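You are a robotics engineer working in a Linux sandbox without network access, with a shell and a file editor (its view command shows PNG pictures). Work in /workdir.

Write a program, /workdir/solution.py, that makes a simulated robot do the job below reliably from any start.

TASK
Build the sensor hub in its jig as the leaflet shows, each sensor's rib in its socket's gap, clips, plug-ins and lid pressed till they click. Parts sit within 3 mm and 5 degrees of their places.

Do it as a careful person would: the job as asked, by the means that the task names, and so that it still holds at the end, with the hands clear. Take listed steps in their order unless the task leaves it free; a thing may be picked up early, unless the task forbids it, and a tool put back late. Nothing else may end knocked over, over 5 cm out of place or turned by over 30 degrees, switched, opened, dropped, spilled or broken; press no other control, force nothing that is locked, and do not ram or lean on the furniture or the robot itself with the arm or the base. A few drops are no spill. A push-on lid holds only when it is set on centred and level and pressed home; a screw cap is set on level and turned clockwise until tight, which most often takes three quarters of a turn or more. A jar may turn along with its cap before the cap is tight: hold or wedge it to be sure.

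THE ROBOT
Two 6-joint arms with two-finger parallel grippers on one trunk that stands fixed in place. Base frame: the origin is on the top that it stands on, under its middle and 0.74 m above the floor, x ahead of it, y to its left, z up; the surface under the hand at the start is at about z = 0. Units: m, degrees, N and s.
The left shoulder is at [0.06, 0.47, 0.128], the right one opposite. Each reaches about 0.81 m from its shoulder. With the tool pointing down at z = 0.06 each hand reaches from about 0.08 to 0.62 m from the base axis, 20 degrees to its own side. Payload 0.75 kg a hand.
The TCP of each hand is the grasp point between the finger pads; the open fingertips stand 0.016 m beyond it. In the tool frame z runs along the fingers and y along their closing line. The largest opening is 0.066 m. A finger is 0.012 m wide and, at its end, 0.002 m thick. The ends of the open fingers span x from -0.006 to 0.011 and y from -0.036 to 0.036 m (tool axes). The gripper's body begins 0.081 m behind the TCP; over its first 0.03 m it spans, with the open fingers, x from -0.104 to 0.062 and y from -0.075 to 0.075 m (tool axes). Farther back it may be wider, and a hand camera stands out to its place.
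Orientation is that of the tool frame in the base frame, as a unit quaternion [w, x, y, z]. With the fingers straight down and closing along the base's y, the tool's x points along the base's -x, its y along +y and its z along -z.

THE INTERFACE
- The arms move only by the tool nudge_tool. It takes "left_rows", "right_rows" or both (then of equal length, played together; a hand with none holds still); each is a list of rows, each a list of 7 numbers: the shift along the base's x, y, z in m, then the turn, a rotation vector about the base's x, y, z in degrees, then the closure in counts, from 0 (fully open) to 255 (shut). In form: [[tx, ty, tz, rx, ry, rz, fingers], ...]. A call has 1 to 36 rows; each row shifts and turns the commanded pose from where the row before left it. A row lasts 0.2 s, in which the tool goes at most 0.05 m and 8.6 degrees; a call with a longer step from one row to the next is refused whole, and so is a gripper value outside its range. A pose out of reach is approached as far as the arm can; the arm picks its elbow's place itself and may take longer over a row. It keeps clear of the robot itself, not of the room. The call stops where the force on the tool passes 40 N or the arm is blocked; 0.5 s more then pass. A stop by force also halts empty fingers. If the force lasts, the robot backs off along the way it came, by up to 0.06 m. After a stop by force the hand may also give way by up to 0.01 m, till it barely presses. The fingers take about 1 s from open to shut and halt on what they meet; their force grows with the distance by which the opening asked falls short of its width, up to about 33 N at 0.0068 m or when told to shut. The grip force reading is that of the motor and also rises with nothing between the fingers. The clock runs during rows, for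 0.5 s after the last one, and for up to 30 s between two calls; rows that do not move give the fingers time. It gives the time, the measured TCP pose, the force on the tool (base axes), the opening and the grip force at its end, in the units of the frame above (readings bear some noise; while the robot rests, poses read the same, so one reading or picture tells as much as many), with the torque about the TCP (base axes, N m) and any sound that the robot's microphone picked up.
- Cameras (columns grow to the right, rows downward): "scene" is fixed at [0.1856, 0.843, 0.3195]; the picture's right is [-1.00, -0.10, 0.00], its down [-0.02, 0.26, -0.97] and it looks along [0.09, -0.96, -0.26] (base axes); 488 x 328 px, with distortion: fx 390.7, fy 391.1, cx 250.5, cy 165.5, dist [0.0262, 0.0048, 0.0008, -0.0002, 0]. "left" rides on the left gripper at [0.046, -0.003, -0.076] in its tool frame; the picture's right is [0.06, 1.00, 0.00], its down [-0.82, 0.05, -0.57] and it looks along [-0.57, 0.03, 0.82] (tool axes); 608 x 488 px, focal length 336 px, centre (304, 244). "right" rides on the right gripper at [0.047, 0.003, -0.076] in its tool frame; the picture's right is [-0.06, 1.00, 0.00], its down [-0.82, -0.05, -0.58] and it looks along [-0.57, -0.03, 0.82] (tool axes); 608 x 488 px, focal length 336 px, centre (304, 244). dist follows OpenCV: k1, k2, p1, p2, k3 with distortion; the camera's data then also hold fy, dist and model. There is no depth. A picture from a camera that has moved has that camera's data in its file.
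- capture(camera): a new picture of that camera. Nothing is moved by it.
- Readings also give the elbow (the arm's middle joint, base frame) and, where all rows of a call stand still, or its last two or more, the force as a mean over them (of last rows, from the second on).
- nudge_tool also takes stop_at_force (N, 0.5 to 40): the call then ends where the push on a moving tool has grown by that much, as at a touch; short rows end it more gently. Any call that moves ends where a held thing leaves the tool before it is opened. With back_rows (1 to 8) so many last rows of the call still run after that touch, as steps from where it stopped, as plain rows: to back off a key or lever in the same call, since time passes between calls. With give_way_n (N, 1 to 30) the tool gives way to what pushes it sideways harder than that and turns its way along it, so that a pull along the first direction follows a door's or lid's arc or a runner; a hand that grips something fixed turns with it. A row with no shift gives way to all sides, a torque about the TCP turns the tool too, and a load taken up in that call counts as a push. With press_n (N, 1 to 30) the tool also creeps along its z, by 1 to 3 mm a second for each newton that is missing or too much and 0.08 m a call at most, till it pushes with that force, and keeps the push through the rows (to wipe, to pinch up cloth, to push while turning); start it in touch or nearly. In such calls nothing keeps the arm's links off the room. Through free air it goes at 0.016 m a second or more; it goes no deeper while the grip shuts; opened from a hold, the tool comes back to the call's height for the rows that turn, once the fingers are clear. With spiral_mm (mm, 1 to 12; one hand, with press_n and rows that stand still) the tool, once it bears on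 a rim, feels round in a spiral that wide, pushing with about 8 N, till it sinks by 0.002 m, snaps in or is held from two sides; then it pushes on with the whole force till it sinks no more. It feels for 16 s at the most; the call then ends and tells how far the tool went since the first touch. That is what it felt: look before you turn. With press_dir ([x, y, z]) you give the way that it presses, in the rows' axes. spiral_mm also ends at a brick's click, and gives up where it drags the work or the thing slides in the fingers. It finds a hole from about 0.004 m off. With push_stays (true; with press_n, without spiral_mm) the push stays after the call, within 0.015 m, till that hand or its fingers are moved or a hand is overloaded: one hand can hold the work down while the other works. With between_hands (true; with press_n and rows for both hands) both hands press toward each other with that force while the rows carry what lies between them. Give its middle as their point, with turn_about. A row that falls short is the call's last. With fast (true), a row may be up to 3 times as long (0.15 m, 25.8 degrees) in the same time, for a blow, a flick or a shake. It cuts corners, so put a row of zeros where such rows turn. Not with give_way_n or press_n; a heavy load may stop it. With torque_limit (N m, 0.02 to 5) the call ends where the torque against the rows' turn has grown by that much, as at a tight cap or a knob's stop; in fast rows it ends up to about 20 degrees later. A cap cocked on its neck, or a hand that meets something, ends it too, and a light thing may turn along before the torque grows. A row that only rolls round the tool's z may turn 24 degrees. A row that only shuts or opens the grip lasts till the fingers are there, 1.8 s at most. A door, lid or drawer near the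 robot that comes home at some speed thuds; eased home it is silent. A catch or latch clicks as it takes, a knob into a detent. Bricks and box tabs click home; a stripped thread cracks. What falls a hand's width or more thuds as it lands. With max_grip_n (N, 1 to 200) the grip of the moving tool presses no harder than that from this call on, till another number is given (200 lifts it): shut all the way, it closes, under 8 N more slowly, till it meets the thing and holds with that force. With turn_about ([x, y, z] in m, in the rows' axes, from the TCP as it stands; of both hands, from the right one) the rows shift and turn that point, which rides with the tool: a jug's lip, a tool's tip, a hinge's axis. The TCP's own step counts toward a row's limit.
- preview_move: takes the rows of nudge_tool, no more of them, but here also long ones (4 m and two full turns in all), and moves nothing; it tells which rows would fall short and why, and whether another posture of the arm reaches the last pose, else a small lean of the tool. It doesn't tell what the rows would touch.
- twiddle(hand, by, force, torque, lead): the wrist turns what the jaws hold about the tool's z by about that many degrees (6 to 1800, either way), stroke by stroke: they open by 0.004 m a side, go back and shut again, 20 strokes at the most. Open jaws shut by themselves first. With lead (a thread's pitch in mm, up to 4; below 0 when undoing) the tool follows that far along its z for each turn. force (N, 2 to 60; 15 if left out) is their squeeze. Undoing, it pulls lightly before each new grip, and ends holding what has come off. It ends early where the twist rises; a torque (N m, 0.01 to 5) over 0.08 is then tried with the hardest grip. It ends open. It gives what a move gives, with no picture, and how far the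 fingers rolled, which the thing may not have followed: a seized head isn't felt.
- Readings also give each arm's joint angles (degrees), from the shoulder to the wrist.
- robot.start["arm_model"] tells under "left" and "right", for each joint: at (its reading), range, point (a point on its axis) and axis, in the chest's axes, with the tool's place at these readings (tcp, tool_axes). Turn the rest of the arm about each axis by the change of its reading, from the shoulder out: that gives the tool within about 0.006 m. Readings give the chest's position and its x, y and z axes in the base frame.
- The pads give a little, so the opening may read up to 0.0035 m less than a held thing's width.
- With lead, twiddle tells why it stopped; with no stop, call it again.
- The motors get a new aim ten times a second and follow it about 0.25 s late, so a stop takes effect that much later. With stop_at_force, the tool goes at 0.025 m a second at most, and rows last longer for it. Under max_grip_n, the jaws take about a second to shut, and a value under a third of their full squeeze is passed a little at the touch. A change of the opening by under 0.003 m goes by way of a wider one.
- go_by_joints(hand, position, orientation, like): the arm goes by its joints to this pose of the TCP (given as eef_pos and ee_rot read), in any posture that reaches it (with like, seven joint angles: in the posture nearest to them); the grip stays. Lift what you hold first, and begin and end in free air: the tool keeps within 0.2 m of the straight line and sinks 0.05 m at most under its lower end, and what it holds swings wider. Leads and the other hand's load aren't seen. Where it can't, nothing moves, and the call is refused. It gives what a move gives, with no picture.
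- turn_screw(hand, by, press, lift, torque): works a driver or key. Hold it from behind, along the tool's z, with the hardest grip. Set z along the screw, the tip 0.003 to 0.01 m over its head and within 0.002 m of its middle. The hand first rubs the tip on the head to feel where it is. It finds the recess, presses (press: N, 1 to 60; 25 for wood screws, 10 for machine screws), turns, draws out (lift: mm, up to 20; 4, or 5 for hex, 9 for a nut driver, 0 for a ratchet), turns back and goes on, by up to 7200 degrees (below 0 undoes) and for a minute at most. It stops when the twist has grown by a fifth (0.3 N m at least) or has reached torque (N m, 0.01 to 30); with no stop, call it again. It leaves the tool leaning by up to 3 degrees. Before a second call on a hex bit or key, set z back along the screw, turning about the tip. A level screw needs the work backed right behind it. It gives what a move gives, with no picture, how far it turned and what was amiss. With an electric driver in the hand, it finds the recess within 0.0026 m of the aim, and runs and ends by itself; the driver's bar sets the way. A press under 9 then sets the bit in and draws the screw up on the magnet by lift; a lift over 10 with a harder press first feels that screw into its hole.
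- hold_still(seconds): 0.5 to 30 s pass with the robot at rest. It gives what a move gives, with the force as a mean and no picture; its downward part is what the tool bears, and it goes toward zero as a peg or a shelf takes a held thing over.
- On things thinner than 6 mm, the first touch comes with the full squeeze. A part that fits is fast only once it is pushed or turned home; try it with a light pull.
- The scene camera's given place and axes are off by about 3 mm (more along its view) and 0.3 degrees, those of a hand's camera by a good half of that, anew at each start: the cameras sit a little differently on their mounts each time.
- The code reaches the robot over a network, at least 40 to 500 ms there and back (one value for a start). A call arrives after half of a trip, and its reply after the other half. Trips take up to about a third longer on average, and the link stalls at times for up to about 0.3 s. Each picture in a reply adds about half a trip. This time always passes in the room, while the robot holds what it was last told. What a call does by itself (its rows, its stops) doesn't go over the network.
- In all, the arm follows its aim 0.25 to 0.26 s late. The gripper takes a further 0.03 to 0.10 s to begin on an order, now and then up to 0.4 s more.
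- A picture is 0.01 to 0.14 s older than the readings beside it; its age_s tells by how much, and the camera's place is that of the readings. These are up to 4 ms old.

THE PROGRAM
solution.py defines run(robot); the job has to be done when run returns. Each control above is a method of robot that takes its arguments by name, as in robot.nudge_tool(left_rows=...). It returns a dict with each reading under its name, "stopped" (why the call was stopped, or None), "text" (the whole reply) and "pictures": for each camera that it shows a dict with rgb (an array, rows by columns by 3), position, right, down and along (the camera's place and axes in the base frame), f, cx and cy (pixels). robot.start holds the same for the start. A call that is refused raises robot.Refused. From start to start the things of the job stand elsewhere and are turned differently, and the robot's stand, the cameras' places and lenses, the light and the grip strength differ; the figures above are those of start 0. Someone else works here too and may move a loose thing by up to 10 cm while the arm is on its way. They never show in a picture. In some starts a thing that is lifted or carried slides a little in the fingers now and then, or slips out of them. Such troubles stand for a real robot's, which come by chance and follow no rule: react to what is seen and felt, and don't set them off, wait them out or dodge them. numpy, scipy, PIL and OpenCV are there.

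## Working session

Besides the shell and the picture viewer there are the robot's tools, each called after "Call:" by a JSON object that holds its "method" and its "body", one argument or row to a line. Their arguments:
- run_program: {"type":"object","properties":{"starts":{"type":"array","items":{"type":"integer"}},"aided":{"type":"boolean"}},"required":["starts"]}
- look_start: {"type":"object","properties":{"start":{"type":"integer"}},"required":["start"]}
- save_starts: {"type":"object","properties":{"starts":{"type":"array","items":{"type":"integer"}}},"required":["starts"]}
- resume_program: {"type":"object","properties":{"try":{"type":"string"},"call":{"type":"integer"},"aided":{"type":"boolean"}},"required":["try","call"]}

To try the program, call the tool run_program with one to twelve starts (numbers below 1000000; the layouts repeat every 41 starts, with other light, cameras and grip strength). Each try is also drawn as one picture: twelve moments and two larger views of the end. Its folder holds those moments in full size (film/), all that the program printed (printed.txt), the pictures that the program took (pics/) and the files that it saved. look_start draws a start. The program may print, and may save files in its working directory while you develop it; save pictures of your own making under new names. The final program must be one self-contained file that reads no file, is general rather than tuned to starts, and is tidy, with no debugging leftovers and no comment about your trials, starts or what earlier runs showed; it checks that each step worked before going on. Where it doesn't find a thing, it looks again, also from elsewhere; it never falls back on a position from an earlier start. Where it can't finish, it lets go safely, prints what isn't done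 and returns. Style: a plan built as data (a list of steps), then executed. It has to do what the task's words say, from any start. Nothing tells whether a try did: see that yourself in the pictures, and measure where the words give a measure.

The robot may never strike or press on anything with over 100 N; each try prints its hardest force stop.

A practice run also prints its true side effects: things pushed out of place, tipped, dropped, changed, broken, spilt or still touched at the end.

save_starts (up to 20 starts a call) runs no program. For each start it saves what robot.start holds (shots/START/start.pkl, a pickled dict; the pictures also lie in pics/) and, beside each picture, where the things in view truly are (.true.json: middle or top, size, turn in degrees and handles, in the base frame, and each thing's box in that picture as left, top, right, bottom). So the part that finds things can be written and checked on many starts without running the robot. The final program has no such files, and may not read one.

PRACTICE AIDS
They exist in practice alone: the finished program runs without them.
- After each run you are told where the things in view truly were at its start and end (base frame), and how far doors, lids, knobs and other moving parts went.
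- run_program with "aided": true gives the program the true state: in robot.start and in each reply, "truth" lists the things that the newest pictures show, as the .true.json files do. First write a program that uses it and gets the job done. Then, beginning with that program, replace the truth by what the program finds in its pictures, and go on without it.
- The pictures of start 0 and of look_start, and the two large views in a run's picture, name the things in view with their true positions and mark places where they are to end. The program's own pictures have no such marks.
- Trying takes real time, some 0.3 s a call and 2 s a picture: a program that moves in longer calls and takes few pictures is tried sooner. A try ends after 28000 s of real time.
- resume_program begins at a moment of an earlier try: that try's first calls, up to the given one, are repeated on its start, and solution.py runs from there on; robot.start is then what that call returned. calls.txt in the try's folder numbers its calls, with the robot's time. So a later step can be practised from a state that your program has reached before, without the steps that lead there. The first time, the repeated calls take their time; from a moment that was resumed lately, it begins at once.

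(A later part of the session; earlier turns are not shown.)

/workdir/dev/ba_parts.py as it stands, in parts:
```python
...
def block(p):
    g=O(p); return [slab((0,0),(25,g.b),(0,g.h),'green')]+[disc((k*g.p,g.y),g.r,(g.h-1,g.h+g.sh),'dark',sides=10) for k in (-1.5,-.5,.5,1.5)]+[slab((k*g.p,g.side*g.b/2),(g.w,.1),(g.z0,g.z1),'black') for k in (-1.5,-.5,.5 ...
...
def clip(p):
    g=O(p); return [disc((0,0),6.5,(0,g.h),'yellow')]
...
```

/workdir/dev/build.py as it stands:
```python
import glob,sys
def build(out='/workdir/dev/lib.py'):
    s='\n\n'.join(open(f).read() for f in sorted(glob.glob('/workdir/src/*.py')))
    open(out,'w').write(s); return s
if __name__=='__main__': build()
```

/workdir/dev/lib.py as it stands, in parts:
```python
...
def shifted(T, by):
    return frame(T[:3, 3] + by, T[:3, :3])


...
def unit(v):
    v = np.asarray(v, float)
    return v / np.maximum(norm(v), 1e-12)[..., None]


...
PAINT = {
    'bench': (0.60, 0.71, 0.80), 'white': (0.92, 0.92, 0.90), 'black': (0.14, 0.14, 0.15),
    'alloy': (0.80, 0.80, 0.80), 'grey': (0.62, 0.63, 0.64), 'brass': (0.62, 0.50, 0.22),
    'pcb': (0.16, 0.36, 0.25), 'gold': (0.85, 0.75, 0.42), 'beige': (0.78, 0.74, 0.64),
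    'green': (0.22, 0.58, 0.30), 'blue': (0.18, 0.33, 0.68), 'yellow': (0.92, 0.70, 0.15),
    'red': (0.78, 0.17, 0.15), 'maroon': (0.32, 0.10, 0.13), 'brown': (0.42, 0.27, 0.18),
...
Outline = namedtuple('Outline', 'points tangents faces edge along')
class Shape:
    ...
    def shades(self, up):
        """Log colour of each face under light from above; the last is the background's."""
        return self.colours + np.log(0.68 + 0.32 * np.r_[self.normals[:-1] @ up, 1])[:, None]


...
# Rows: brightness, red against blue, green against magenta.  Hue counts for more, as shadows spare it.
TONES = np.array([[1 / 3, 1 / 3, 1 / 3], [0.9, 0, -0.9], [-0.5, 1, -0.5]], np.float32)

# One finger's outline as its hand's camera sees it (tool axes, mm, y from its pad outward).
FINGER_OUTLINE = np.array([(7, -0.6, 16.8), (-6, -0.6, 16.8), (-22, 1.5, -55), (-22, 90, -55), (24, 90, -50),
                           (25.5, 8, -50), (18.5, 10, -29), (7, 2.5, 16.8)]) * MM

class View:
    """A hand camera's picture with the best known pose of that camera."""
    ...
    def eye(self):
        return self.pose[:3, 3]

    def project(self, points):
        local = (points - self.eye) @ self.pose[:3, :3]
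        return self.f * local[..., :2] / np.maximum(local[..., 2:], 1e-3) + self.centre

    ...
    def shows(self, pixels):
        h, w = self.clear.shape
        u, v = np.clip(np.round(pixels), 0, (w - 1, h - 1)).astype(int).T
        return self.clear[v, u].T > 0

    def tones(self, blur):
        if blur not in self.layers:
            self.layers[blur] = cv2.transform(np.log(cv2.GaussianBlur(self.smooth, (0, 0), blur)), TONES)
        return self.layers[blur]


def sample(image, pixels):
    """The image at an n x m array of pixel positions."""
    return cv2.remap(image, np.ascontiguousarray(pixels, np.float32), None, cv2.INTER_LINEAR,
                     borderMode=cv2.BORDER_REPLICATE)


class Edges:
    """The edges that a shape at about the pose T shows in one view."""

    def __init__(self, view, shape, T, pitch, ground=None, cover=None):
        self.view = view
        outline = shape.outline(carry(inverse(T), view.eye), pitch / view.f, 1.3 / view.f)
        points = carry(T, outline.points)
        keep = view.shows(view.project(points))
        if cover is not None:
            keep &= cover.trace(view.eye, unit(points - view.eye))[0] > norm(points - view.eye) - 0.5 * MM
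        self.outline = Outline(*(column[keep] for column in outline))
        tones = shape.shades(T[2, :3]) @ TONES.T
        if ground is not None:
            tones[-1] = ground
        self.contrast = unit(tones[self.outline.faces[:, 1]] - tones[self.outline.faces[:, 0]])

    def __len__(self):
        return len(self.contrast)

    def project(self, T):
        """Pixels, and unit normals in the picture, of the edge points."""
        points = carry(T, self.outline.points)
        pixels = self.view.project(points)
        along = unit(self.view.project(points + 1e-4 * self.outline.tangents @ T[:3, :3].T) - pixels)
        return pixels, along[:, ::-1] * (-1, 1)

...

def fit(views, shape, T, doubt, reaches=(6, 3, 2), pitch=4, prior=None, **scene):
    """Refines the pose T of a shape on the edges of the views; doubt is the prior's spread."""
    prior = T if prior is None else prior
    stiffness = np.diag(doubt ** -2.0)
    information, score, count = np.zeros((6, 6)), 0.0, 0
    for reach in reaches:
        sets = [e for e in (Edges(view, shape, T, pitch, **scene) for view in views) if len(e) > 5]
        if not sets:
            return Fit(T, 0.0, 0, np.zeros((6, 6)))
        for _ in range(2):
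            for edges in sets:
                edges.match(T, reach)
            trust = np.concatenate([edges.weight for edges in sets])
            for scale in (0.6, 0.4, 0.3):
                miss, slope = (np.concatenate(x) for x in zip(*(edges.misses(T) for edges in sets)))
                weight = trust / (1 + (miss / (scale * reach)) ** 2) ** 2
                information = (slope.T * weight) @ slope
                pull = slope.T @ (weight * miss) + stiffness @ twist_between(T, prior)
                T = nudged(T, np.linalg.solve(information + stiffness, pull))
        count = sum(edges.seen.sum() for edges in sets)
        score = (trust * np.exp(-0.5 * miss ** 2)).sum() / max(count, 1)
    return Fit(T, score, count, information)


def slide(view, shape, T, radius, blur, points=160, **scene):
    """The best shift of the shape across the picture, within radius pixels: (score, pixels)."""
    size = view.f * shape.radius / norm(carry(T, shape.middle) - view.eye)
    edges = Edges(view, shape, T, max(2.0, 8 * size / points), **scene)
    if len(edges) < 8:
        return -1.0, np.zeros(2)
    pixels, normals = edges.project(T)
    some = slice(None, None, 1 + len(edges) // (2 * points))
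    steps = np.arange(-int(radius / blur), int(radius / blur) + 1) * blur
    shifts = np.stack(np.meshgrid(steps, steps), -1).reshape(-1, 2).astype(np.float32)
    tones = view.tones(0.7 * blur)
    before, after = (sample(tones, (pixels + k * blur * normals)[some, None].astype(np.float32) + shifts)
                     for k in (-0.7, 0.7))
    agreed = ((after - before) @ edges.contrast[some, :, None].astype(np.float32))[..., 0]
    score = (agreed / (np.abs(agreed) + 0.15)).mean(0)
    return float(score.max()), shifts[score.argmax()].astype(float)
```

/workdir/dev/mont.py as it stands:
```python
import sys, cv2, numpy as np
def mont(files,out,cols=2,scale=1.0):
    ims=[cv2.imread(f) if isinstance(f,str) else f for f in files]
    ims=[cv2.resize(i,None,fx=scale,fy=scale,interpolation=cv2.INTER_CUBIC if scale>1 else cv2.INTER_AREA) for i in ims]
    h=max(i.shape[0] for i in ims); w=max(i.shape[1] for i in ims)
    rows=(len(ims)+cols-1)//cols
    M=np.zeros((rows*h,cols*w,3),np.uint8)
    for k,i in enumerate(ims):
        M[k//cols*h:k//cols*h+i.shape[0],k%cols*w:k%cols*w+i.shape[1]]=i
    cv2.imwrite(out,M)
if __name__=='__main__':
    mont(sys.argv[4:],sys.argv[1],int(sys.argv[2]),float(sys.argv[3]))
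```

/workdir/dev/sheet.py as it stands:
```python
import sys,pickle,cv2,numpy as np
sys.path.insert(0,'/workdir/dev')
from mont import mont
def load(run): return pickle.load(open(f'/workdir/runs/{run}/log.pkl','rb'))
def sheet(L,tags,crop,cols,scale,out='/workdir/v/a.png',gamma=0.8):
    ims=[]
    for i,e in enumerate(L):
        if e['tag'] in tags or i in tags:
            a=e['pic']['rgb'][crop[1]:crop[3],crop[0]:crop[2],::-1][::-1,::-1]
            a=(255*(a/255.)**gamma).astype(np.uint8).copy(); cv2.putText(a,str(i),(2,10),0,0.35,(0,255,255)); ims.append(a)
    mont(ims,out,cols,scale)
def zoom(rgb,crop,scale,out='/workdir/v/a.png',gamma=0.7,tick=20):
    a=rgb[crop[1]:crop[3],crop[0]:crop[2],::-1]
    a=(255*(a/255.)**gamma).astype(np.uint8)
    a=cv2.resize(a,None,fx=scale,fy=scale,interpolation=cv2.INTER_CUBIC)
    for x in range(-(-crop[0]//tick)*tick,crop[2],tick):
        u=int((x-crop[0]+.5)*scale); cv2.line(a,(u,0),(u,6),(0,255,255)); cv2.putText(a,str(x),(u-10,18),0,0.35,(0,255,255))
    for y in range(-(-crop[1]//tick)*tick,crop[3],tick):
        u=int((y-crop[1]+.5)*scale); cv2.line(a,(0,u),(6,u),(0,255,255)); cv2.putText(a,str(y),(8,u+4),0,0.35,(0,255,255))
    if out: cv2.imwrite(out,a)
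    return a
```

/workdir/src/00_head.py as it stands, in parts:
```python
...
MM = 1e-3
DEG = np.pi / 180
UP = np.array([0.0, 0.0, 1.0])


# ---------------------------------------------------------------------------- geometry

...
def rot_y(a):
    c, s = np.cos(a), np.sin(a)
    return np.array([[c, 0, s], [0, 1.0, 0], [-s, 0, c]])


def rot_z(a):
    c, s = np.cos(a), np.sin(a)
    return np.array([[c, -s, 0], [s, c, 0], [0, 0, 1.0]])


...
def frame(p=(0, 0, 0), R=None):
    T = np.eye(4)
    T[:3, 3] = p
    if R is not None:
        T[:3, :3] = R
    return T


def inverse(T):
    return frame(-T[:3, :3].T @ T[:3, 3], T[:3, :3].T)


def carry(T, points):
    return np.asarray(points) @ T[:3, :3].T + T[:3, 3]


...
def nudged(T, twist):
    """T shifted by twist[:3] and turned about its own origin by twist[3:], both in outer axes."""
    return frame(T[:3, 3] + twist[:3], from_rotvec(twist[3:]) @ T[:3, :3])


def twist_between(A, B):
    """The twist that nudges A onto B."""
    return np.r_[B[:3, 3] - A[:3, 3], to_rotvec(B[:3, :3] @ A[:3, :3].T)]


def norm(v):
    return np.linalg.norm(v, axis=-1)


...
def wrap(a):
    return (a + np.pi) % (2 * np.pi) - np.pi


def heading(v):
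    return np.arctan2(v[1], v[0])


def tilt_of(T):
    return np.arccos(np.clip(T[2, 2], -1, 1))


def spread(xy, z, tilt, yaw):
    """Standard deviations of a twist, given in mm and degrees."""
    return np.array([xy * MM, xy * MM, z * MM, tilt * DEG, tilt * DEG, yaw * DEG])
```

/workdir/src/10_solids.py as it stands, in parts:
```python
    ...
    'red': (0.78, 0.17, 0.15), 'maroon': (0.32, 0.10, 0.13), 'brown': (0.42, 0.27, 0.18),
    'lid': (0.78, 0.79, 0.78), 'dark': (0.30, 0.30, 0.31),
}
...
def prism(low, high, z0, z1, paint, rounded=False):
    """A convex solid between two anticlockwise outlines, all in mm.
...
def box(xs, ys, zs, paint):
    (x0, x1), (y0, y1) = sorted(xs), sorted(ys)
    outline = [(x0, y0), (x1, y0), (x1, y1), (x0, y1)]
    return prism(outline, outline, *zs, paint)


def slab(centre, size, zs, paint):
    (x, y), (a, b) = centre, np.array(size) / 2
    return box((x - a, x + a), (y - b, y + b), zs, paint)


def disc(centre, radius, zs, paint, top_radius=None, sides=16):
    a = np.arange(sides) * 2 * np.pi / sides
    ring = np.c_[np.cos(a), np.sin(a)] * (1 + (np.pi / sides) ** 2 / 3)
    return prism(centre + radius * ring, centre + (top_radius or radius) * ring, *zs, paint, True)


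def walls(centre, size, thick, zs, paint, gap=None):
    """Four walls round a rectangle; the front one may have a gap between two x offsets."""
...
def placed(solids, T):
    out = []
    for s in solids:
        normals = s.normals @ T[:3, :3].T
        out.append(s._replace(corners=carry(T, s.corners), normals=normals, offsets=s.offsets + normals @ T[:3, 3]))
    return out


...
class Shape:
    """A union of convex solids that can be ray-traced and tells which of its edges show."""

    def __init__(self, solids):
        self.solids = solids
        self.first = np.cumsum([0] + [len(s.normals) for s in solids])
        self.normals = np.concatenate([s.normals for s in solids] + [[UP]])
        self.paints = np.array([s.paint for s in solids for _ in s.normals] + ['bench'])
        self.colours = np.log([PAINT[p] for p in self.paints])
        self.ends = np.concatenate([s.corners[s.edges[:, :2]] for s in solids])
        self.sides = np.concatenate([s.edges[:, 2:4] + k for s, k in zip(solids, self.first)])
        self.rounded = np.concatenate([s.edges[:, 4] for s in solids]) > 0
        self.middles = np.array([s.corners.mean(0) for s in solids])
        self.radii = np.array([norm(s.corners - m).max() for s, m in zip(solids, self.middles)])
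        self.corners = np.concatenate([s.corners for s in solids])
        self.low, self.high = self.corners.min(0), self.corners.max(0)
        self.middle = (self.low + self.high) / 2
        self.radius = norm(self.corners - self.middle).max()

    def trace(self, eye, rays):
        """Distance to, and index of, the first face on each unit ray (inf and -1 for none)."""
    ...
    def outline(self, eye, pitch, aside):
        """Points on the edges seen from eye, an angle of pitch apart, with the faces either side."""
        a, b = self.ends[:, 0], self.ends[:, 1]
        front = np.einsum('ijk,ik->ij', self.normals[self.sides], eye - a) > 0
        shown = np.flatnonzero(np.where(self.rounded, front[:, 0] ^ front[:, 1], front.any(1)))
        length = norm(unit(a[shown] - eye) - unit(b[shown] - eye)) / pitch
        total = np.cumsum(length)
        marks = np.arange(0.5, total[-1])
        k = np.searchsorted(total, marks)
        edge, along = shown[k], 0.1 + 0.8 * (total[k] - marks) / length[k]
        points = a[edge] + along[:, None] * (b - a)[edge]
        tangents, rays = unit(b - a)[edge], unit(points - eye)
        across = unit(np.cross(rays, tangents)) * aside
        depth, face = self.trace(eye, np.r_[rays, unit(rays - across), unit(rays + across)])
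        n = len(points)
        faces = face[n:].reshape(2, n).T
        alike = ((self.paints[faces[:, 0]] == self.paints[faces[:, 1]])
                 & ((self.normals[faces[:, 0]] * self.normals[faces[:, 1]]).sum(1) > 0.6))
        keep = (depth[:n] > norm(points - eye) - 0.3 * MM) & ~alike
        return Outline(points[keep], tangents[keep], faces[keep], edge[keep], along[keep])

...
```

View /workdir/v/a.png

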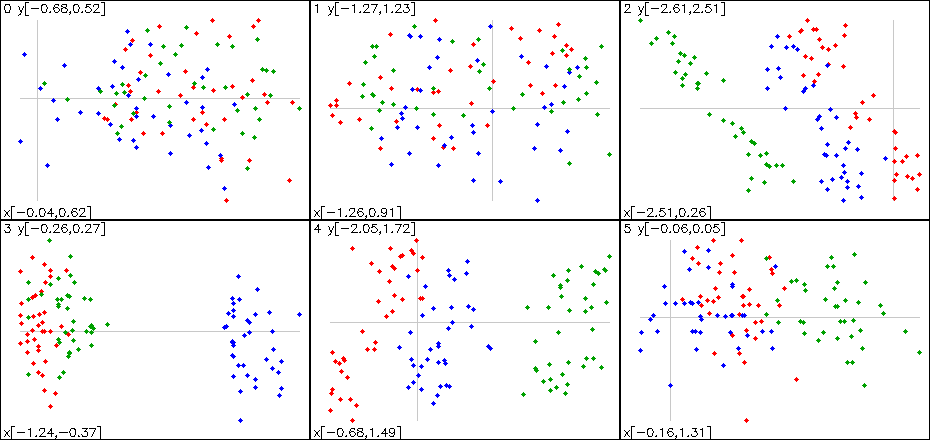

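```bash
cd /workdir; cat > src/20_models.py <<'EOF'
# ---------------------------------------------------------------------------- the kit
# Sizes in mm.  Each model stands on z = 0, with x along the hub's length and y toward its back.

STUDS = [(-56, -36), (-56, 36), (46, -36), (56, 36)]
RELAY_SOCKETS = [(-30, 32), (30, 32)]
SENSOR_SOCKETS = [(-39, 0), (-13, 0), (13, 0), (39, 0)]
FUSE_SOCKET, BLOCK_SOCKET, HEATSINK = (18, -32), (-20, -32), (0, 32)
CORNERS = list(itertools.product((-1, 1), repeat=2))
LEDGE, FLOOR, SPACER_HEIGHT, BOARD_THICKNESS, TRAY_FLOOR = 12.8, 14.1, 12.8, 1.6, 4.0


def jig_solids():
    """The jig with the hub's base in it."""
    solids = [slab((0, 0), (221, 157.2), (0, 8), 'alloy'), slab((0, 0), (160, 102), (8, FLOOR), 'floor')]
    solids += walls((0, 0), (170, 112), 5, (8, LEDGE), 'grey') + walls((0, 0), (162.6, 104.6), 3.55, (10, 20.4), 'grey')
    for a, b in CORNERS:
        solids += [box((a * 85.1, a * 95.7), (b * 35.4, b * 66.7), (8, 11.45), 'black'),
                   box((a * 60.5, a * 85.1), (b * 56.2, b * 66.7), (8, 11.45), 'black'),
                   disc((a * 103.8, b * 71.85), 4.3, (8, 8.3), 'dark')]
    for stud in STUDS:
        solids += [disc(stud, 2, (FLOOR, 34.3), 'brass', sides=12), disc(stud, 2, (34.3, 38), 'brass', 0.9, 12)]
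    return solids


def board_solids():
    top = BOARD_THICKNESS
    solids = [slab((0, 0), (133.3, 91.8), (0, top), 'pcb'), slab(HEATSINK, (22, 16), (top, 4), 'grey')]
    solids += [slab((x, HEATSINK[1]), (1.9, 16), (4, 23.6), 'grey') for x in np.linspace(-10.05, 10.05, 6)]
    for stud in STUDS:
        solids += [disc(stud, 5.56, (1, top + 0.02), 'gold'), disc(stud, 3.4, (1, top + 0.04), 'dark')]
    solids += walls(FUSE_SOCKET, (20.9, 8), 1.5, (top, 8.1), 'black')
    solids += walls(BLOCK_SOCKET, (30.1, 19.1), 2.3, (top, 7.5), 'green')
    for socket in SENSOR_SOCKETS:
        solids += walls(socket, (25.2, 15.2), 2.3, (top, 5.2), 'beige', (2.25, 6.84))
    for socket in RELAY_SOCKETS:
        solids += walls(socket, (25.1, 20.1), 2.3, (top, 7.5), 'black')
    return solids


def spacer_solids():
    return [disc((0, 0), 6.2, (0, SPACER_HEIGHT), 'white'), disc((0, 0), 2.5, (-0.03, SPACER_HEIGHT + 0.03), 'dark')]


def clip_solids():
    return [disc((0, 0), 6.5, (0, 14), 'yellow'), disc((0, 0), 2.5, (-0.03, 1), 'dark')]


def relay_solids():
    return [slab((0, 0), (20, 15), (0, 24), 'blue'), slab((0, 0), (12.6, 8.5), (23, 24.05), 'white')]


def fuse_solids():
    return ([slab((0, 0), (18.4, 3.7), (6.7, 16.7), 'red'), slab((0, 0), (19, 4.8), (16.7, 19), 'red')]
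            + [slab((x, 0), (5.3, 1.5), (0, 6.7), 'grey') for x in (-4.7, 4.7)])


def block_solids():
    solids = [slab((0, 0), (25, 14.1), (0, 18), 'green')]
    for x in (-8.7, -2.9, 2.9, 8.7):
        solids += [disc((x, 0), 2, (17, 19.2), 'dark', sides=10), slab((x, -7.05), (3.8, 0.1), (9.8, 15.1), 'black')]
    return solids


def sensor_solids():
    return [slab((0, 0), (20, 10), (0, 12.5), 'white'), box((3.1, 6.2), (-4, -7.65), (0, 9.7), 'white'),
            box((-9.3, -0.45), (-0.3, 0.3), (12.5, 30.3), 'brown'), box((-8.8, -0.8), (-1.5, 1.5), (30.3, 36.5), 'black')]


def lid_solids():
    return ([slab((0, 0), (170, 112), (0, 46), 'lid'), slab((0, 0), (99.7, 31.2), (46, 66), 'maroon')]
            + [slab((k * 10.14, y), (3.1, 13.9), (45, 46.05), 'dark') for k in range(-4, 5) for y in (-35.1, 35.1)])


def tray_solids():
    return walls((0, 0), (230, 140), 4, (0, 10), 'black') + [slab((0, 0), (225, 135), (0, TRAY_FLOOR), 'black')]


def leaflet_solids():
    return [prism([(-210, -96), (210, -96), (210, 96), (-210, 96)], [(-210, 40), (210, 40), (210, 50), (-210, 50)],
                  0, 265, 'lid')]


def mast_solids():
    return [disc((0, 0), 45, (0, 40), 'black')] + placed([disc((0, 0), 25, (0, 600), 'black')], frame(R=rot_y(-0.3)))


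# Each finger is a wedge: rows of z, lowest x, highest x, inner y and outer y (tool axes, y from its pad).
FINGER = np.array([(-35, -19.5, 19.6, 4.7, 20), (16.5, -1.8, 8.1, 0, 1.9)])
FINGERTIP = np.array([3.1, 0, 16.5]) * MM
HAND_BODY = [((-24, 24), (-75, 75), (-105, -55)), ((40, 62), (-10, 10), (-95, -70)), ((-108, -20), (-22, 22), (-140, -85))]
WIDEST = 0.066


def finger_solids(opening):
    def outline(row, side):
        _, x0, x1, y0, y1 = row
        return [(x, side * (y + opening / 2 / MM)) for x, y in [(x0, y0), (x1, y0), (x1, y1), (x0, y1)][::side]]
    return [prism(outline(FINGER[0], side), outline(FINGER[1], side), *FINGER[:, 0], 'black') for side in (-1, 1)]
EOF
cat > src/40_arm.py <<'EOF'
# ---------------------------------------------------------------------------- arms

UPPER_ARM, FOREARM, HAND = 0.30594, 0.30, 0.1997
JOINT_SIGNS = np.array([-1, 1, 1, -1, 1, -1])
JOINT_ZEROS = np.array([0, 11.21, -11.18, 0, 0, 0]) * DEG
JOINT_RANGE = np.array([(-170, -60, 12, -150, 12, -168), (170, 79, 150, 150, 120, 168)]) * DEG
SLACK = np.array([0.17, 0.75, 0.42, 0.1, 0.2, 0.3]) * DEG      # how far a joint trails its aim, by friction
STIFFNESS = np.array([43.0, 265, 227, 78, 37, 10.4])            # N m per radian

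# How far the readings may be off: joint zeros, sag under weight, the tool's frame and the stand's.
ERROR_SPREAD = np.r_[np.full(6, 3 * DEG), np.full(6, 0.7 * DEG), spread(3, 3, 1, 1), spread(3, 3, 1, 1)]


class Arm:
    """One arm with its gripper and camera.  Poses are best guesses of the truth; joint angles are as read."""

    def __init__(self, robot, side):
        self.robot, self.side = robot, side
        self.shoulder = np.add(robot.start['arm_model'][side]['point'][1], robot.start['chest position'])
        self.inward = -np.sign(self.shoulder[1])
        self.set_error(np.zeros(len(ERROR_SPREAD)))
        self.read(robot.start)
        self.aim = self.q
        self.closure = 0.0
        self.given_mount = inverse(self.chain(self.q)[2]) @ camera_pose(robot.start['pictures'][side])
        self.mount = self.given_mount

    def set_error(self, error):
        self.error = error
        self.tool_error = nudged(np.eye(4), error[12:18])
        self.stand_error = nudged(frame(self.shoulder), error[18:]) @ frame(-self.shoulder)

    def read(self, reply):
        self.reply = reply
        self.opening = reply[self.side + '_opening']
        self.force = np.array(reply[self.side + '_ft_force'])
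        q = JOINT_SIGNS * np.delete(reply[self.side + '_joint angles'], 2) * DEG + JOINT_ZEROS
        miss = reply[self.side + '_eef_pos'] - self.chain(q)[2][:3, 3]
        self.q = q + np.linalg.pinv(self.jacobian(q)[:3]) @ miss

    def chain(self, q):
        """A point on each joint's axis, those axes, and the tool's pose."""
        upper = rot_z(q[0]) @ rot_y(q[1])
        fore = upper @ rot_y(q[2]) @ rot_z(q[3])
        tool = fore @ rot_y(q[4]) @ rot_z(q[5])
        elbow = self.shoulder + UPPER_ARM * upper[:, 2]
        wrist = elbow + FOREARM * fore[:, 2]
        return (np.array([self.shoulder, self.shoulder, elbow, wrist, wrist, wrist]),
                np.array([UP, upper[:, 1], upper[:, 1], fore[:, 2], fore[:, 1], tool[:, 2]]),
                frame(wrist + HAND * tool[:, 2], tool))

    def jacobian(self, q):
        pivots, axes, tool = self.chain(q)
        return np.r_[np.cross(axes, tool[:3, 3] - pivots).T, axes.T]

    def weight(self, q):
        """The torque of the arm's own weight about each joint."""
        pivots, axes, tool = self.chain(q)
        links = [(7.8, pivots[1:3].mean(0), 1), (7.4, pivots[2:4].mean(0), 2), (7.8, carry(tool, (-0.005, 0, -0.12)), 5)]
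        levers = sum(newtons * (middle - pivots) * (np.arange(6) <= last)[:, None] for newtons, middle, last in links)
        return axes[:, 1] * levers[:, 0] - axes[:, 0] * levers[:, 1]

    def bend(self, q):
        return self.error[:6] + self.error[6:12] * self.weight(q)

    def pose_at(self, q):
        return self.stand_error @ self.chain(q + self.bend(q))[2] @ self.tool_error

    @property
    def pose(self):
        return self.pose_at(self.q)

    def error_slopes(self, q):
        """The tool's twist for each entry of the error."""
        J, T, zero = self.jacobian(q + self.bend(q)), self.pose_at(q), np.zeros((3, 3))
        return np.c_[J, J * self.weight(q), np.block([[T[:3, :3], zero], [zero, T[:3, :3]]]),
                     lever(T[:3, 3] - self.shoulder)]

    def joints_for(self, T):
        """The joint angles for a tool pose, and whether they reach it; if not, they come near."""
        T = inverse(self.stand_error) @ T @ inverse(self.tool_error)
        wrist = T[:3, 3] - HAND * T[:3, 2] - self.shoulder
        elbow = np.arccos(np.clip((wrist @ wrist - UPPER_ARM ** 2 - FOREARM ** 2) / (2 * UPPER_ARM * FOREARM), -1, 1))
        stretched = elbow < JOINT_RANGE[0, 2]
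        elbow = max(elbow, JOINT_RANGE[0, 2])
        lift = (np.arctan2(norm(wrist[:2]), wrist[2])
                - np.arctan2(FOREARM * np.sin(elbow), UPPER_ARM + FOREARM * np.cos(elbow)))
        M = (rot_z(heading(wrist)) @ rot_y(lift + elbow)).T @ T[:3, :3]
        true = np.array([heading(wrist), lift, elbow, heading(M[:, 2]), tilt_of(M), np.arctan2(M[2, 1], -M[2, 0])])
        q = true - self.bend(true - self.bend(true))
        q[5] = wrap(q[5])
        within = np.clip(q, *JOINT_RANGE)
        return within, not stretched and (within == q).all()

    def send(self, aims, **options):
        """Leads the joints' aim through these angles; tells whether the call ran to its end."""
        rows, last = [], self.chain(self.aim)[2]
        for q in aims:
            T = self.chain(q)[2]
            step = twist_between(last, T)
            n = int(max(norm(step[:3]) / 0.045, norm(step[3:]) / (8.4 * DEG))) + 1
            rows += [np.r_[step[:3] / n, step[3:] / n / DEG, self.closure].tolist()] * n
            last = T
        self.aim = aims[-1]
        for first in range(0, len(rows), 36):
            self.read(self.robot.nudge_tool(**{self.side + '_rows': rows[first:first + 36]}, **options))
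            trace_move(self, rows, options)  #dev
            if self.reply['stopped']:
                self.aim = self.q
                return False
        return True

    def follow(self, path):
        """Goes through these joint angles in free air, leading each joint by its slack."""
        aims, last, lead = [], self.q, np.clip(self.aim - self.q, -SLACK, SLACK)
        for q in path:
            moving = np.abs(q - last) > 0.03 * DEG
            lead = np.where(moving, np.sign(q - last) * SLACK, lead)
            last = np.where(moving, q, last)
            aims.append(last + lead)
        done = self.send(aims + aims[-1:])
        if done:
            self.aim = self.q + lead
        return done

    def line(self, A, B, step=0.012):
        """Joint angles along the straight way between two tool poses."""
        twist = twist_between(A, B)
        n = int(norm(twist[:3]) / step + norm(twist[3:]) / (6 * DEG)) + 1
        return [self.joints_for(nudged(A, twist * (k + 1) / n))[0] for k in range(n)]

    def miss(self, T):
        """How far the fingertips are from where they would be at the pose T."""
        return carry(T, FINGERTIP) - carry(self.pose, FINGERTIP)

    def go(self, T, within=None):
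        """Goes straight to the pose T, and corrects till it is within that distance of it."""
        for _ in range(4):
            if not self.follow(self.line(self.pose, T)):
                return False
            trace('   miss', self.miss(T) / MM, twist_between(self.pose, T)[3:] / DEG)  #dev
            if within is None or norm(self.miss(T) * (1, 1, 0.6)) < within:
                return True
        return False

    def open_to(self, width):
        self.closure = float(np.clip(255 * (1 - width / WIDEST), 0, 255))
        self.send([self.aim] * 2)

    def look(self):
        picture = self.robot.capture(camera=self.side)['pictures'][self.side]
        miss = twist_between(self.chain(self.q)[2], camera_pose(picture) @ inverse(self.given_mount))
        self.q = self.q + np.linalg.solve(self.jacobian(self.q), miss)
        view = View(picture, self, self.q, self.opening)
        trace_view(view, picture, miss)  #dev
        return view

    def find_fingers(self, views):
        """Learns how the camera sits on the hand from the outline of the open fingers in these views."""
        still = np.percentile([view.rgb for view in views], 60, axis=0)
        view = View(dict(views[0].picture, rgb=still), None, None, None)
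        view.pose = self.given_mount
        view.clear[300:] = 0
        fingers = Shape(finger_solids(views[0].opening), creases=False)
        found = fit([view], fingers, np.eye(4), spread(1.6, 1.6, 0.2, 0.2), (20, 14, 8, 4, 2, 2), 3)
        trace('fingers', found.score, twist_between(np.eye(4), found.pose) / spread(1, 1, 1, 1))  #dev
        self.mount = inverse(found.pose) @ self.given_mount
EOF
python3 - <<'EOF'
import re
p='/workdir/src/00_head.py'; s=open(p).read()
s=s.replace('''def norm(v):''','''def lever(r):
    """The matrix that turns a twist about a point into the same twist about that point plus r."""
    M = np.eye(6)
    M[:3, 3:] = np.cross(r, np.eye(3))
    return M


def norm(v):''')
s=s.replace("UP = np.array([0.0, 0.0, 1.0])\n","UP = np.array([0.0, 0.0, 1.0])\nDOWNWARD = np.diag([-1.0, 1.0, -1.0])\nfrom devlog import trace, trace_move, trace_view, trace_fit  #dev\n")
open(p,'w').write(s)
p='/workdir/src/10_solids.py'; s=open(p).read()
s=s.replace("'dark': (0.30, 0.30, 0.31),","'dark': (0.30, 0.30, 0.31), 'floor': (0.53, 0.54, 0.55),")
s=s.replace('''    def __init__(self, solids):
        self.solids = solids
''','''    def __init__(self, solids, creases=True):
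        self.solids, self.creases = solids, creases
        self.offsets = np.concatenate([s.offsets for s in solids])
''')
s=s.replace(".sum(1) > 0.6))",".sum(1) > (0.6 if self.creases else -2)))")
s+='''
    def distance(self, points):
        """About how far outside the shape each point lies."""
        return np.maximum.reduceat(self.normals[:-1] @ points.T - self.offsets[:, None], self.first[:-1]).min(0)
'''
open(p,'w').write(s)
EOF
python3 -c "
import numpy as np
r=np.array([1.,2,3]);w=np.array([.3,-.2,.5]); print(np.cross(r,np.eye(3))@w, np.cross(w,r))"
cd dev; cat > t.py <<'EOF'
import pickle,cv2,numpy as np
from sheet import *
L=[e for e in load('007_start2') if e['tag']=='grip']
mont([ (255*(L[i]['pic']['rgb'][...,::-1]/255.)**.5).astype(np.uint8) for i in (0,3,4,6)],'../v/a.png',2)
EOF
python3 t.py
```

```text
[-1.6 -0.4  0.8] [-1.6 -0.4  0.8]
```

View /workdir/v/a.png

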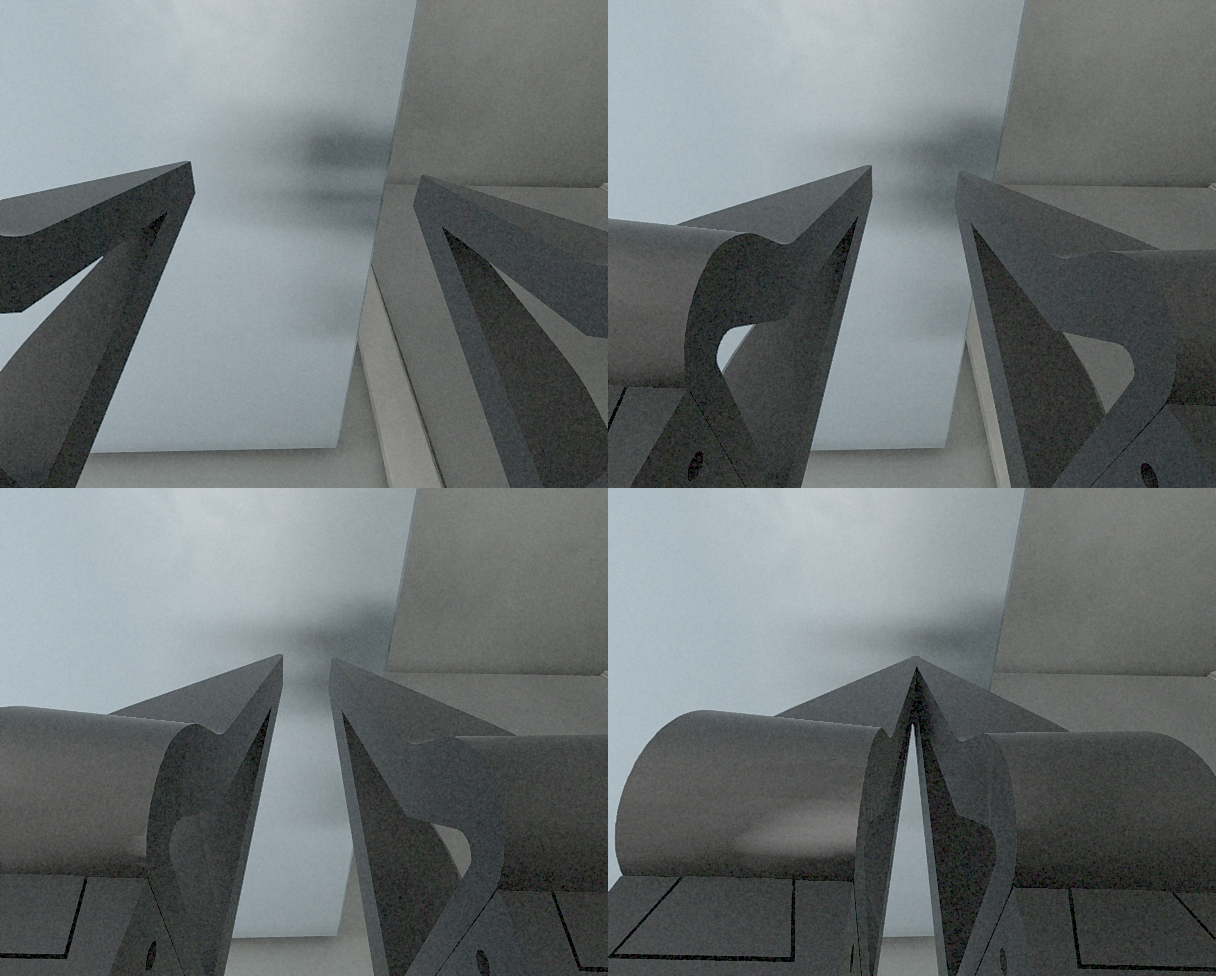

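```bash
cd /workdir; python3 - <<'EOF'
p='/workdir/src/30_view.py'; s=open(p).read()
a=s.index("# One finger's outline"); b=s.index("    @property\n    def eye")
s=s[:a]+'''
def camera_pose(picture):
    u, _, v = np.linalg.svd(np.c_[picture['right'], picture['down'], picture['along']])
    return frame(picture['position'], u @ v)


class View:
    """A hand camera's picture, taken at the joint angles q, with the best known pose of that camera."""

    def __init__(self, picture, arm, q, opening):
        self.picture, self.arm, self.q, self.opening = picture, arm, q, opening
        self.rgb = picture['rgb']
        self.f = picture['f']
        self.centre = np.array([picture['cx'], picture['cy']]) - 0.5
        self.smooth = cv2.GaussianBlur(self.rgb.astype(np.float32), (0, 0), 0.7) + 8
        self.layer = None, None
        self.refresh()

    def refresh(self):
        """Takes over what is now known of the arm; clear marks the pixels that no finger hides."""
        self.tool = self.arm.pose_at(self.q)
        self.pose = self.tool @ self.arm.mount
        hidden = np.ones(self.rgb.shape[:2], np.uint8)
        hidden[1:-1, 1:-1] = 0
        for solid in finger_solids(self.opening) + knuckle_solids(self.opening):
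            pixels = self.project(carry(self.tool, solid.corners))
            cv2.fillConvexPoly(hidden, cv2.convexHull(np.round(pixels).astype(np.int32)), 1)
        self.clear = 1 - cv2.dilate(hidden, np.ones((5, 5), np.uint8))

'''+s[b:]
a=s.index("    def tones(self"); b=s.index("def sample(")
s=s[:a]+'''    def tones(self, blur):
        if self.layer[0] != blur:
            self.layer = blur, cv2.transform(np.log(cv2.GaussianBlur(self.smooth, (0, 0), blur)), TONES)
        return self.layer[1]


def cast_rays(things, eye, rays):
    """How far each ray runs till it meets one of the things, and the tone that it sees there."""
    depth = np.full(len(rays), np.inf)
    tone = np.tile(BENCH_TONE, (len(rays), 1))
    for thing in things:
        shape, T = thing.shape, thing.pose
        to = carry(T, shape.middle) - eye
        near = np.flatnonzero((rays @ to) ** 2 >= to @ to - shape.radius ** 2)
        if len(near):
            d, face = shape.trace(carry(inverse(T), eye), rays[near] @ T[:3, :3])
            nearer = d < depth[near]
            depth[near[nearer]] = d[nearer]
            tone[near[nearer]] = shape.shades(T[2, :3])[face[nearer]] @ TONES.T
    return depth, tone


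'''+s[b:]
a=s.index("    def __init__(self, view, shape, T, pitch"); b=s.index("    def __len__")
s=s[:a]+'''    def __init__(self, view, shape, T, pitch, scene=()):
        self.view = view
        outline = shape.outline(carry(inverse(T), view.eye), pitch / view.f, 1.3 / view.f)
        points = carry(T, outline.points)
        rays = unit(points - view.eye)
        across = unit(np.cross(rays, outline.tangents @ T[:3, :3].T)) * 1.3 / view.f
        keep = view.shows(view.project(points))
        keep[keep] = cast_rays(scene, view.eye, rays[keep])[0] > norm(points[keep] - view.eye) - 1.5 * MM
        self.outline = Outline(*(column[keep] for column in outline))
        self.sides = (shape.shades(T[2, :3]) @ TONES.T)[self.outline.faces]
        point, side = np.nonzero(self.outline.faces < 0)
        beside = unit(rays[keep][point] + (2 * side[:, None] - 1) * across[keep][point])
        self.sides[point, side] = cast_rays(scene, view.eye, beside)[1]
        self.contrast = unit(self.sides[:, 1] - self.sides[:, 0])

'''+s[b:]
s=s.replace("prior=None, **scene)","prior=None, scene=())").replace("points=160, **scene)","points=160, scene=())").replace(", **scene)",", scene)")
s=s.replace("np.float32)\n\n\ndef camera_pose","np.float32)\nBENCH_TONE = TONES @ np.log(PAINT['bench'])\n\n\ndef camera_pose")
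open(p,'w').write(s)
p='/workdir/src/20_models.py'; s=open(p).read()
s+='''

def knuckle_solids(opening):
    return [box((-22, 25), side * (opening / 2 / MM + np.array([6, 60])), (-66, -40), 'black') for side in (-1, 1)]


def hand_points():
    """Points on the shut hand, how each moves along y with the opening, and the room that each needs."""
    points = []
    for z in (16.5, 14, 11, 7, 2, -4, -11, -19, -28, -40):
        x0, x1, y0, y1 = FINGER[1, 1:] + (FINGER[0, 1:] - FINGER[1, 1:]) * (16.5 - z) / 51.5
        for x, y in itertools.product(np.linspace(x0, x1, 5), np.linspace(y0, y1, 2 if z > 5 else 3)):
            points += [(x, side * y, z, side / 2, 0.06 * (16.5 - z)) for side in (-1, 1)]
    for x, y, side in itertools.product((-22, 0, 25), (6, 22, 38), (-1, 1)):
        points.append((x, side * y, -42, side / 2, 5))
    for spans in HAND_BODY:
        grid = itertools.product(*(np.linspace(a, b, 2 + (b - a) // 25) for a, b in spans))
        points += [(*point, 0, 8) for point in grid]
    points += [(0, 0, z, 0, 50) for z in (-130, -165, -200)]
    points = np.array(points)
    return points[:, :3] * MM, np.outer(points[:, 3], (0, 1, 0)), points[:, 4] * MM


HAND_POINTS, HAND_SLIDES, HAND_ROOM = hand_points()
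'''
open(p,'w').write(s)
p='/workdir/src/40_arm.py'; s=open(p).read()
s=s.replace('''        view = View(dict(views[0].picture, rgb=still), None, None, None)
        view.pose = self.given_mount
        view.clear[300:] = 0
''','''        view = View(dict(views[0].picture, rgb=still), self, self.q, WIDEST)
        view.pose = self.given_mount
        view.clear[:] = 0
        view.clear[100:300, 40:-40] = 1
''')
open(p,'w').write(s)
EOF
cat > src/50_bench.py <<'EOF'
# ---------------------------------------------------------------------------- the bench

class Thing:
    """Something on the bench, in a hand or in the hub."""

    def __init__(self, name, pose):
        self.name, self.shape, self.pose = name, SHAPES[name], pose

    @property
    def middle(self):
        return carry(self.pose, self.shape.middle)

    def distance(self, points, room, limit):
        """The least distance, up to the limit, to any of these points with that much room round each."""
        local = carry(inverse(self.pose), points)
        near = np.maximum(local - self.shape.high, self.shape.low - local).max(1) - room < limit
        return min(limit, (self.shape.distance(local[near]) - room[near]).min()) if near.any() else limit


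SHAPES = {name: Shape(solids()) for name, solids in {
    'jig': jig_solids, 'board': board_solids, 'spacer': spacer_solids, 'clip': clip_solids, 'relay': relay_solids,
    'fuse': fuse_solids, 'block': block_solids, 'sensor': sensor_solids, 'lid': lid_solids, 'tray': tray_solids,
    'leaflet': leaflet_solids, 'mast': mast_solids}.items()}


def outlook(arm, bearing, radius, height, spin, lean):
    """A tool pose by its bearing from the shoulder, the camera's turn from there, and the lean that way."""
    bearing, spin = arm.inward * bearing * DEG, arm.inward * spin * DEG
    place = np.r_[arm.shoulder[:2], height] + radius * rot_z(bearing)[:, 0]
    return frame(place, rot_z(bearing + spin) @ rot_y(-lean * DEG) @ DOWNWARD)
EOF
cat > dev/devlog.py <<'EOF'
import os,time,pickle,numpy as np
np.set_printoptions(suppress=True,precision=2,linewidth=200)
LIVE='_start' in os.getcwd()
START=int(os.getcwd().split('_start')[-1].split('_')[0].split('/')[0]) if LIVE else 0
LOG=open('log.txt','a') if LIVE else None
QUIET=False; N=[0]; CALLS=[0]; T0=time.time()
def fmt(x): return f'{x:.3g}' if isinstance(x,(float,np.floating)) else str(x)
def trace(*a):
    if LIVE or not QUIET: print(*map(fmt,a),file=LOG,flush=True)
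def trace_move(arm,rows,options):
    CALLS[0]+=1; r=arm.reply; extra=[l for l in r['text'].split('\n') if not l.startswith(('time_s','left_','right_','chest','left joints','right joints'))]
    trace(f'    c{CALLS[0]} t{r["time_s"]} r{time.time()-T0:.0f}',arm.side[0],len(rows),(arm.pose[:3,3]*1e3).round(1),'F',arm.force,'o',round(arm.opening*1e3,1),r[arm.side+'_gripper_force'],options or '',*extra)
def trace_view(view,picture,miss):
    CALLS[0]+=1; a=view.arm; view.id=N[0]; N[0]+=1
    with open('views.pkl','ab') as f: pickle.dump(dict(id=view.id,side=a.side,picture=picture,q=view.q,opening=view.opening,error=a.error,mount=a.mount,call=CALLS[0]),f)
    trace(f'    c{CALLS[0]} view',view.id,(miss[:3]*1e3).round(1) if abs(miss[:3]).max()>3e-4 else '')
def trace_fit(views,name,pose,score,tag=''):
    if LIVE:
        with open('fits.pkl','ab') as f: pickle.dump(dict(ids=[getattr(v,'id',-1) for v in views],name=name,pose=pose,score=score,tag=tag),f)
EOF
cat > solution.py <<'EOF'
import sys; sys.path.insert(0,'/workdir/dev')
from lib import *
import pickle
PARK=(0,.25,.22,0,-10)
SURVEY=[(0,.25,.22,0,-10),(5,.40,.22,0,-10),(15,.40,.22,90,-5),(32,.44,.22,0,-5),(35,.46,.22,120,0),(52,.47,.21,0,0),(72,.46,.21,0,-5),(72,.44,.21,-80,-5),(75,.38,.21,60,-10),(60,.30,.22,0,-15),(45,.3,.22,-100,-10),(55,.24,.22,110,-10),(100,.2,.22,0,-10),(50,.17,.22,0,-10)]
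def run(robot):
    pickle.dump(robot.start,open('start.pkl','wb'))
    arms=[Arm(robot,s) for s in ('left','right')]
    def swing(arm,T):
        q,ok=arm.joints_for(T); A=arm.pose; B=arm.pose_at(q); d=q-arm.q
        n=int(max(norm(B[:3,3]-A[:3,3])/.03,norm(d)/(8*DEG)))+2; path=[]
        for t in np.sin(np.arange(1,n+1)/n*1.2)/np.sin(1.2):
            P=arm.pose_at(arm.q+t*d); P[2,3]=A[2,3]+t*(B[2,3]-A[2,3]); path.append(arm.joints_for(P)[0])
        arm.follow(path); trace('swing',ok,arm.miss(B)/MM,(q-arm.q)/DEG)
    for arm in arms: swing(arm,outlook(arm,*PARK))
    for arm in arms:
        views=[]
        for s in SURVEY: swing(arm,outlook(arm,*s)); views.append(arm.look())
        arm.find_fingers(views)
        for s in [(66,.46,.12,0,10),(62,.5,.12,100,0),(72,.5,.12,-100,0)]:
            swing(arm,outlook(arm,*s)); arm.go(shifted(outlook(arm,*s),-.02*UP),.3*MM); arm.look()
        swing(arm,outlook(arm,*PARK))
EOF
cd dev; python3 build.py; cat > t.py <<'EOF'
from lib import *
import pickle
class R: start=pickle.load(open('../shots/0/start.pkl','rb'))
import re
src=open('../solution.py').read(); exec(re.search('SURVEY=.*',src)[0])
for side in ('left','right'):
    a=Arm(R,side); print(a.shoulder,a.q/DEG,a.pose[:3,3],a.given_mount[:3,3])
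    for s in SURVEY: q,ok=a.joints_for(outlook(a,*s)); print(ok,q/DEG,outlook(a,*s)[:3,3]) if side=='left' else 0
    a.find_fingers([View(R.start['pictures'][side],a,a.q,a.opening)])
a.set_error(np.random.default_rng(0).normal(size=24)*ERROR_SPREAD*.5); T=outlook(a,*SURVEY[2]); q,ok=a.joints_for(T); print(twist_between(a.pose_at(q),T)*1e3)
S=a.error_slopes(q); e=a.error; P=a.pose_at(q); N=[]
for k in range(24): a.set_error(e+1e-6*np.eye(24)[k]); N.append(twist_between(P,a.pose_at(q))/1e-6)
print(abs(np.array(N).T-S).max(0), len(HAND_POINTS))
EOF
python3 t.py
```

```text
[0.06 0.47 0.13] [-55.1   46.55  24.91  -0.1  109.63 -54.8 ] [0.35 0.06 0.23] [ 0.05 -0.   -0.08]
True [ 0.   -2.78 96.01  0.   96.77  0.  ] [0.31 0.47 0.22]
True [ -5.    26.19  61.11   0.   102.7    0.  ] [0.46 0.44 0.22]
True [-17.49  19.15  70.48   5.    90.59  87.55] [0.45 0.37 0.22]
True [-32.    31.28  53.08   0.   100.64   0.  ] [0.43 0.24 0.22]
True [-35.    31.91  51.97   0.    96.12 120.  ] [0.44 0.21 0.22]
True [-52.    34.06  50.54   0.    95.4    0.  ] [0.35 0.1  0.21]
True [-72.    35.86  47.83   0.   101.31   0.  ] [0.2  0.03 0.21]
True [-69.78  27.98  59.96  -4.89  93.11 -78.  ] [0.2  0.05 0.21]
True [-79.32  18.82  73.27   8.26  93.55  55.78] [0.16 0.1  0.21]
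True [-60.     9.81  83.35   0.   101.83   0.  ] [0.21 0.21 0.22]
True [-38.37  -0.66  93.96 -10.01  86.17 -92.75] [0.27 0.26 0.22]
True [-63.13 -13.11 104.89   9.81  86.2  101.39] [0.2  0.27 0.22]
True [-100.    -12.29  104.25    0.     98.04    0.  ] [0.03 0.27 0.22]
True [-50.   -18.15 108.54   0.    99.61   0.  ] [0.17 0.34 0.22]
fingers 0.985 [-0.26 -0.32 -0.45  0.05 -0.    0.14]
[ 0.06 -0.47  0.13] [ -5.33 -21.87 112.74  22.95 164.77 -49.6 ] [ 0.05 -0.45  0.36] [-0.31  0.05 -0.14]
fingers 0 [0. 0. 0. 0. 0. 0.]
[-0.   -0.    0.01  0.01 -0.03 -0.  ]
[0.01 0.01 0.01 0.01 0.01 0.01 0.   0.05 0.03 0.   0.   0.   0.   0.01 0.01 0.   0.   0.   0.   0.   0.   0.   0.01 0.01] 449
```

```bash
cd /workdir; python3 - <<'EOF'
p='/workdir/src/40_arm.py'; s=open(p).read()
s=s.replace("JOINT_SIGNS = np.array([-1, 1, 1, -1, 1, -1])\n","")
s=s.replace("        self.set_error(np.zeros","        self.signs = np.array([self.inward, 1, 1, self.inward, 1, self.inward])\n        self.set_error(np.zeros")
s=s.replace("q = JOINT_SIGNS *","q = self.signs *")
open(p,'w').write(s)
EOF
cd dev; python3 build.py; python3 t.py | tail -4
```

```text
[ 0.06 -0.47  0.13] [ 50.    16.85  61.71  -0.   102.17  49.6 ] [ 0.3  -0.18  0.28] [ 0.05  0.   -0.08]
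fingers 0.995 [ 0.1   0.82 -2.66 -0.01  0.03 -0.14]
[-0.   -0.    0.01  0.01 -0.03 -0.  ]
[0.01 0.01 0.01 0.01 0.01 0.01 0.   0.05 0.03 0.   0.   0.   0.   0.01 0.01 0.   0.   0.   0.   0.   0.   0.   0.01 0.01] 449
```

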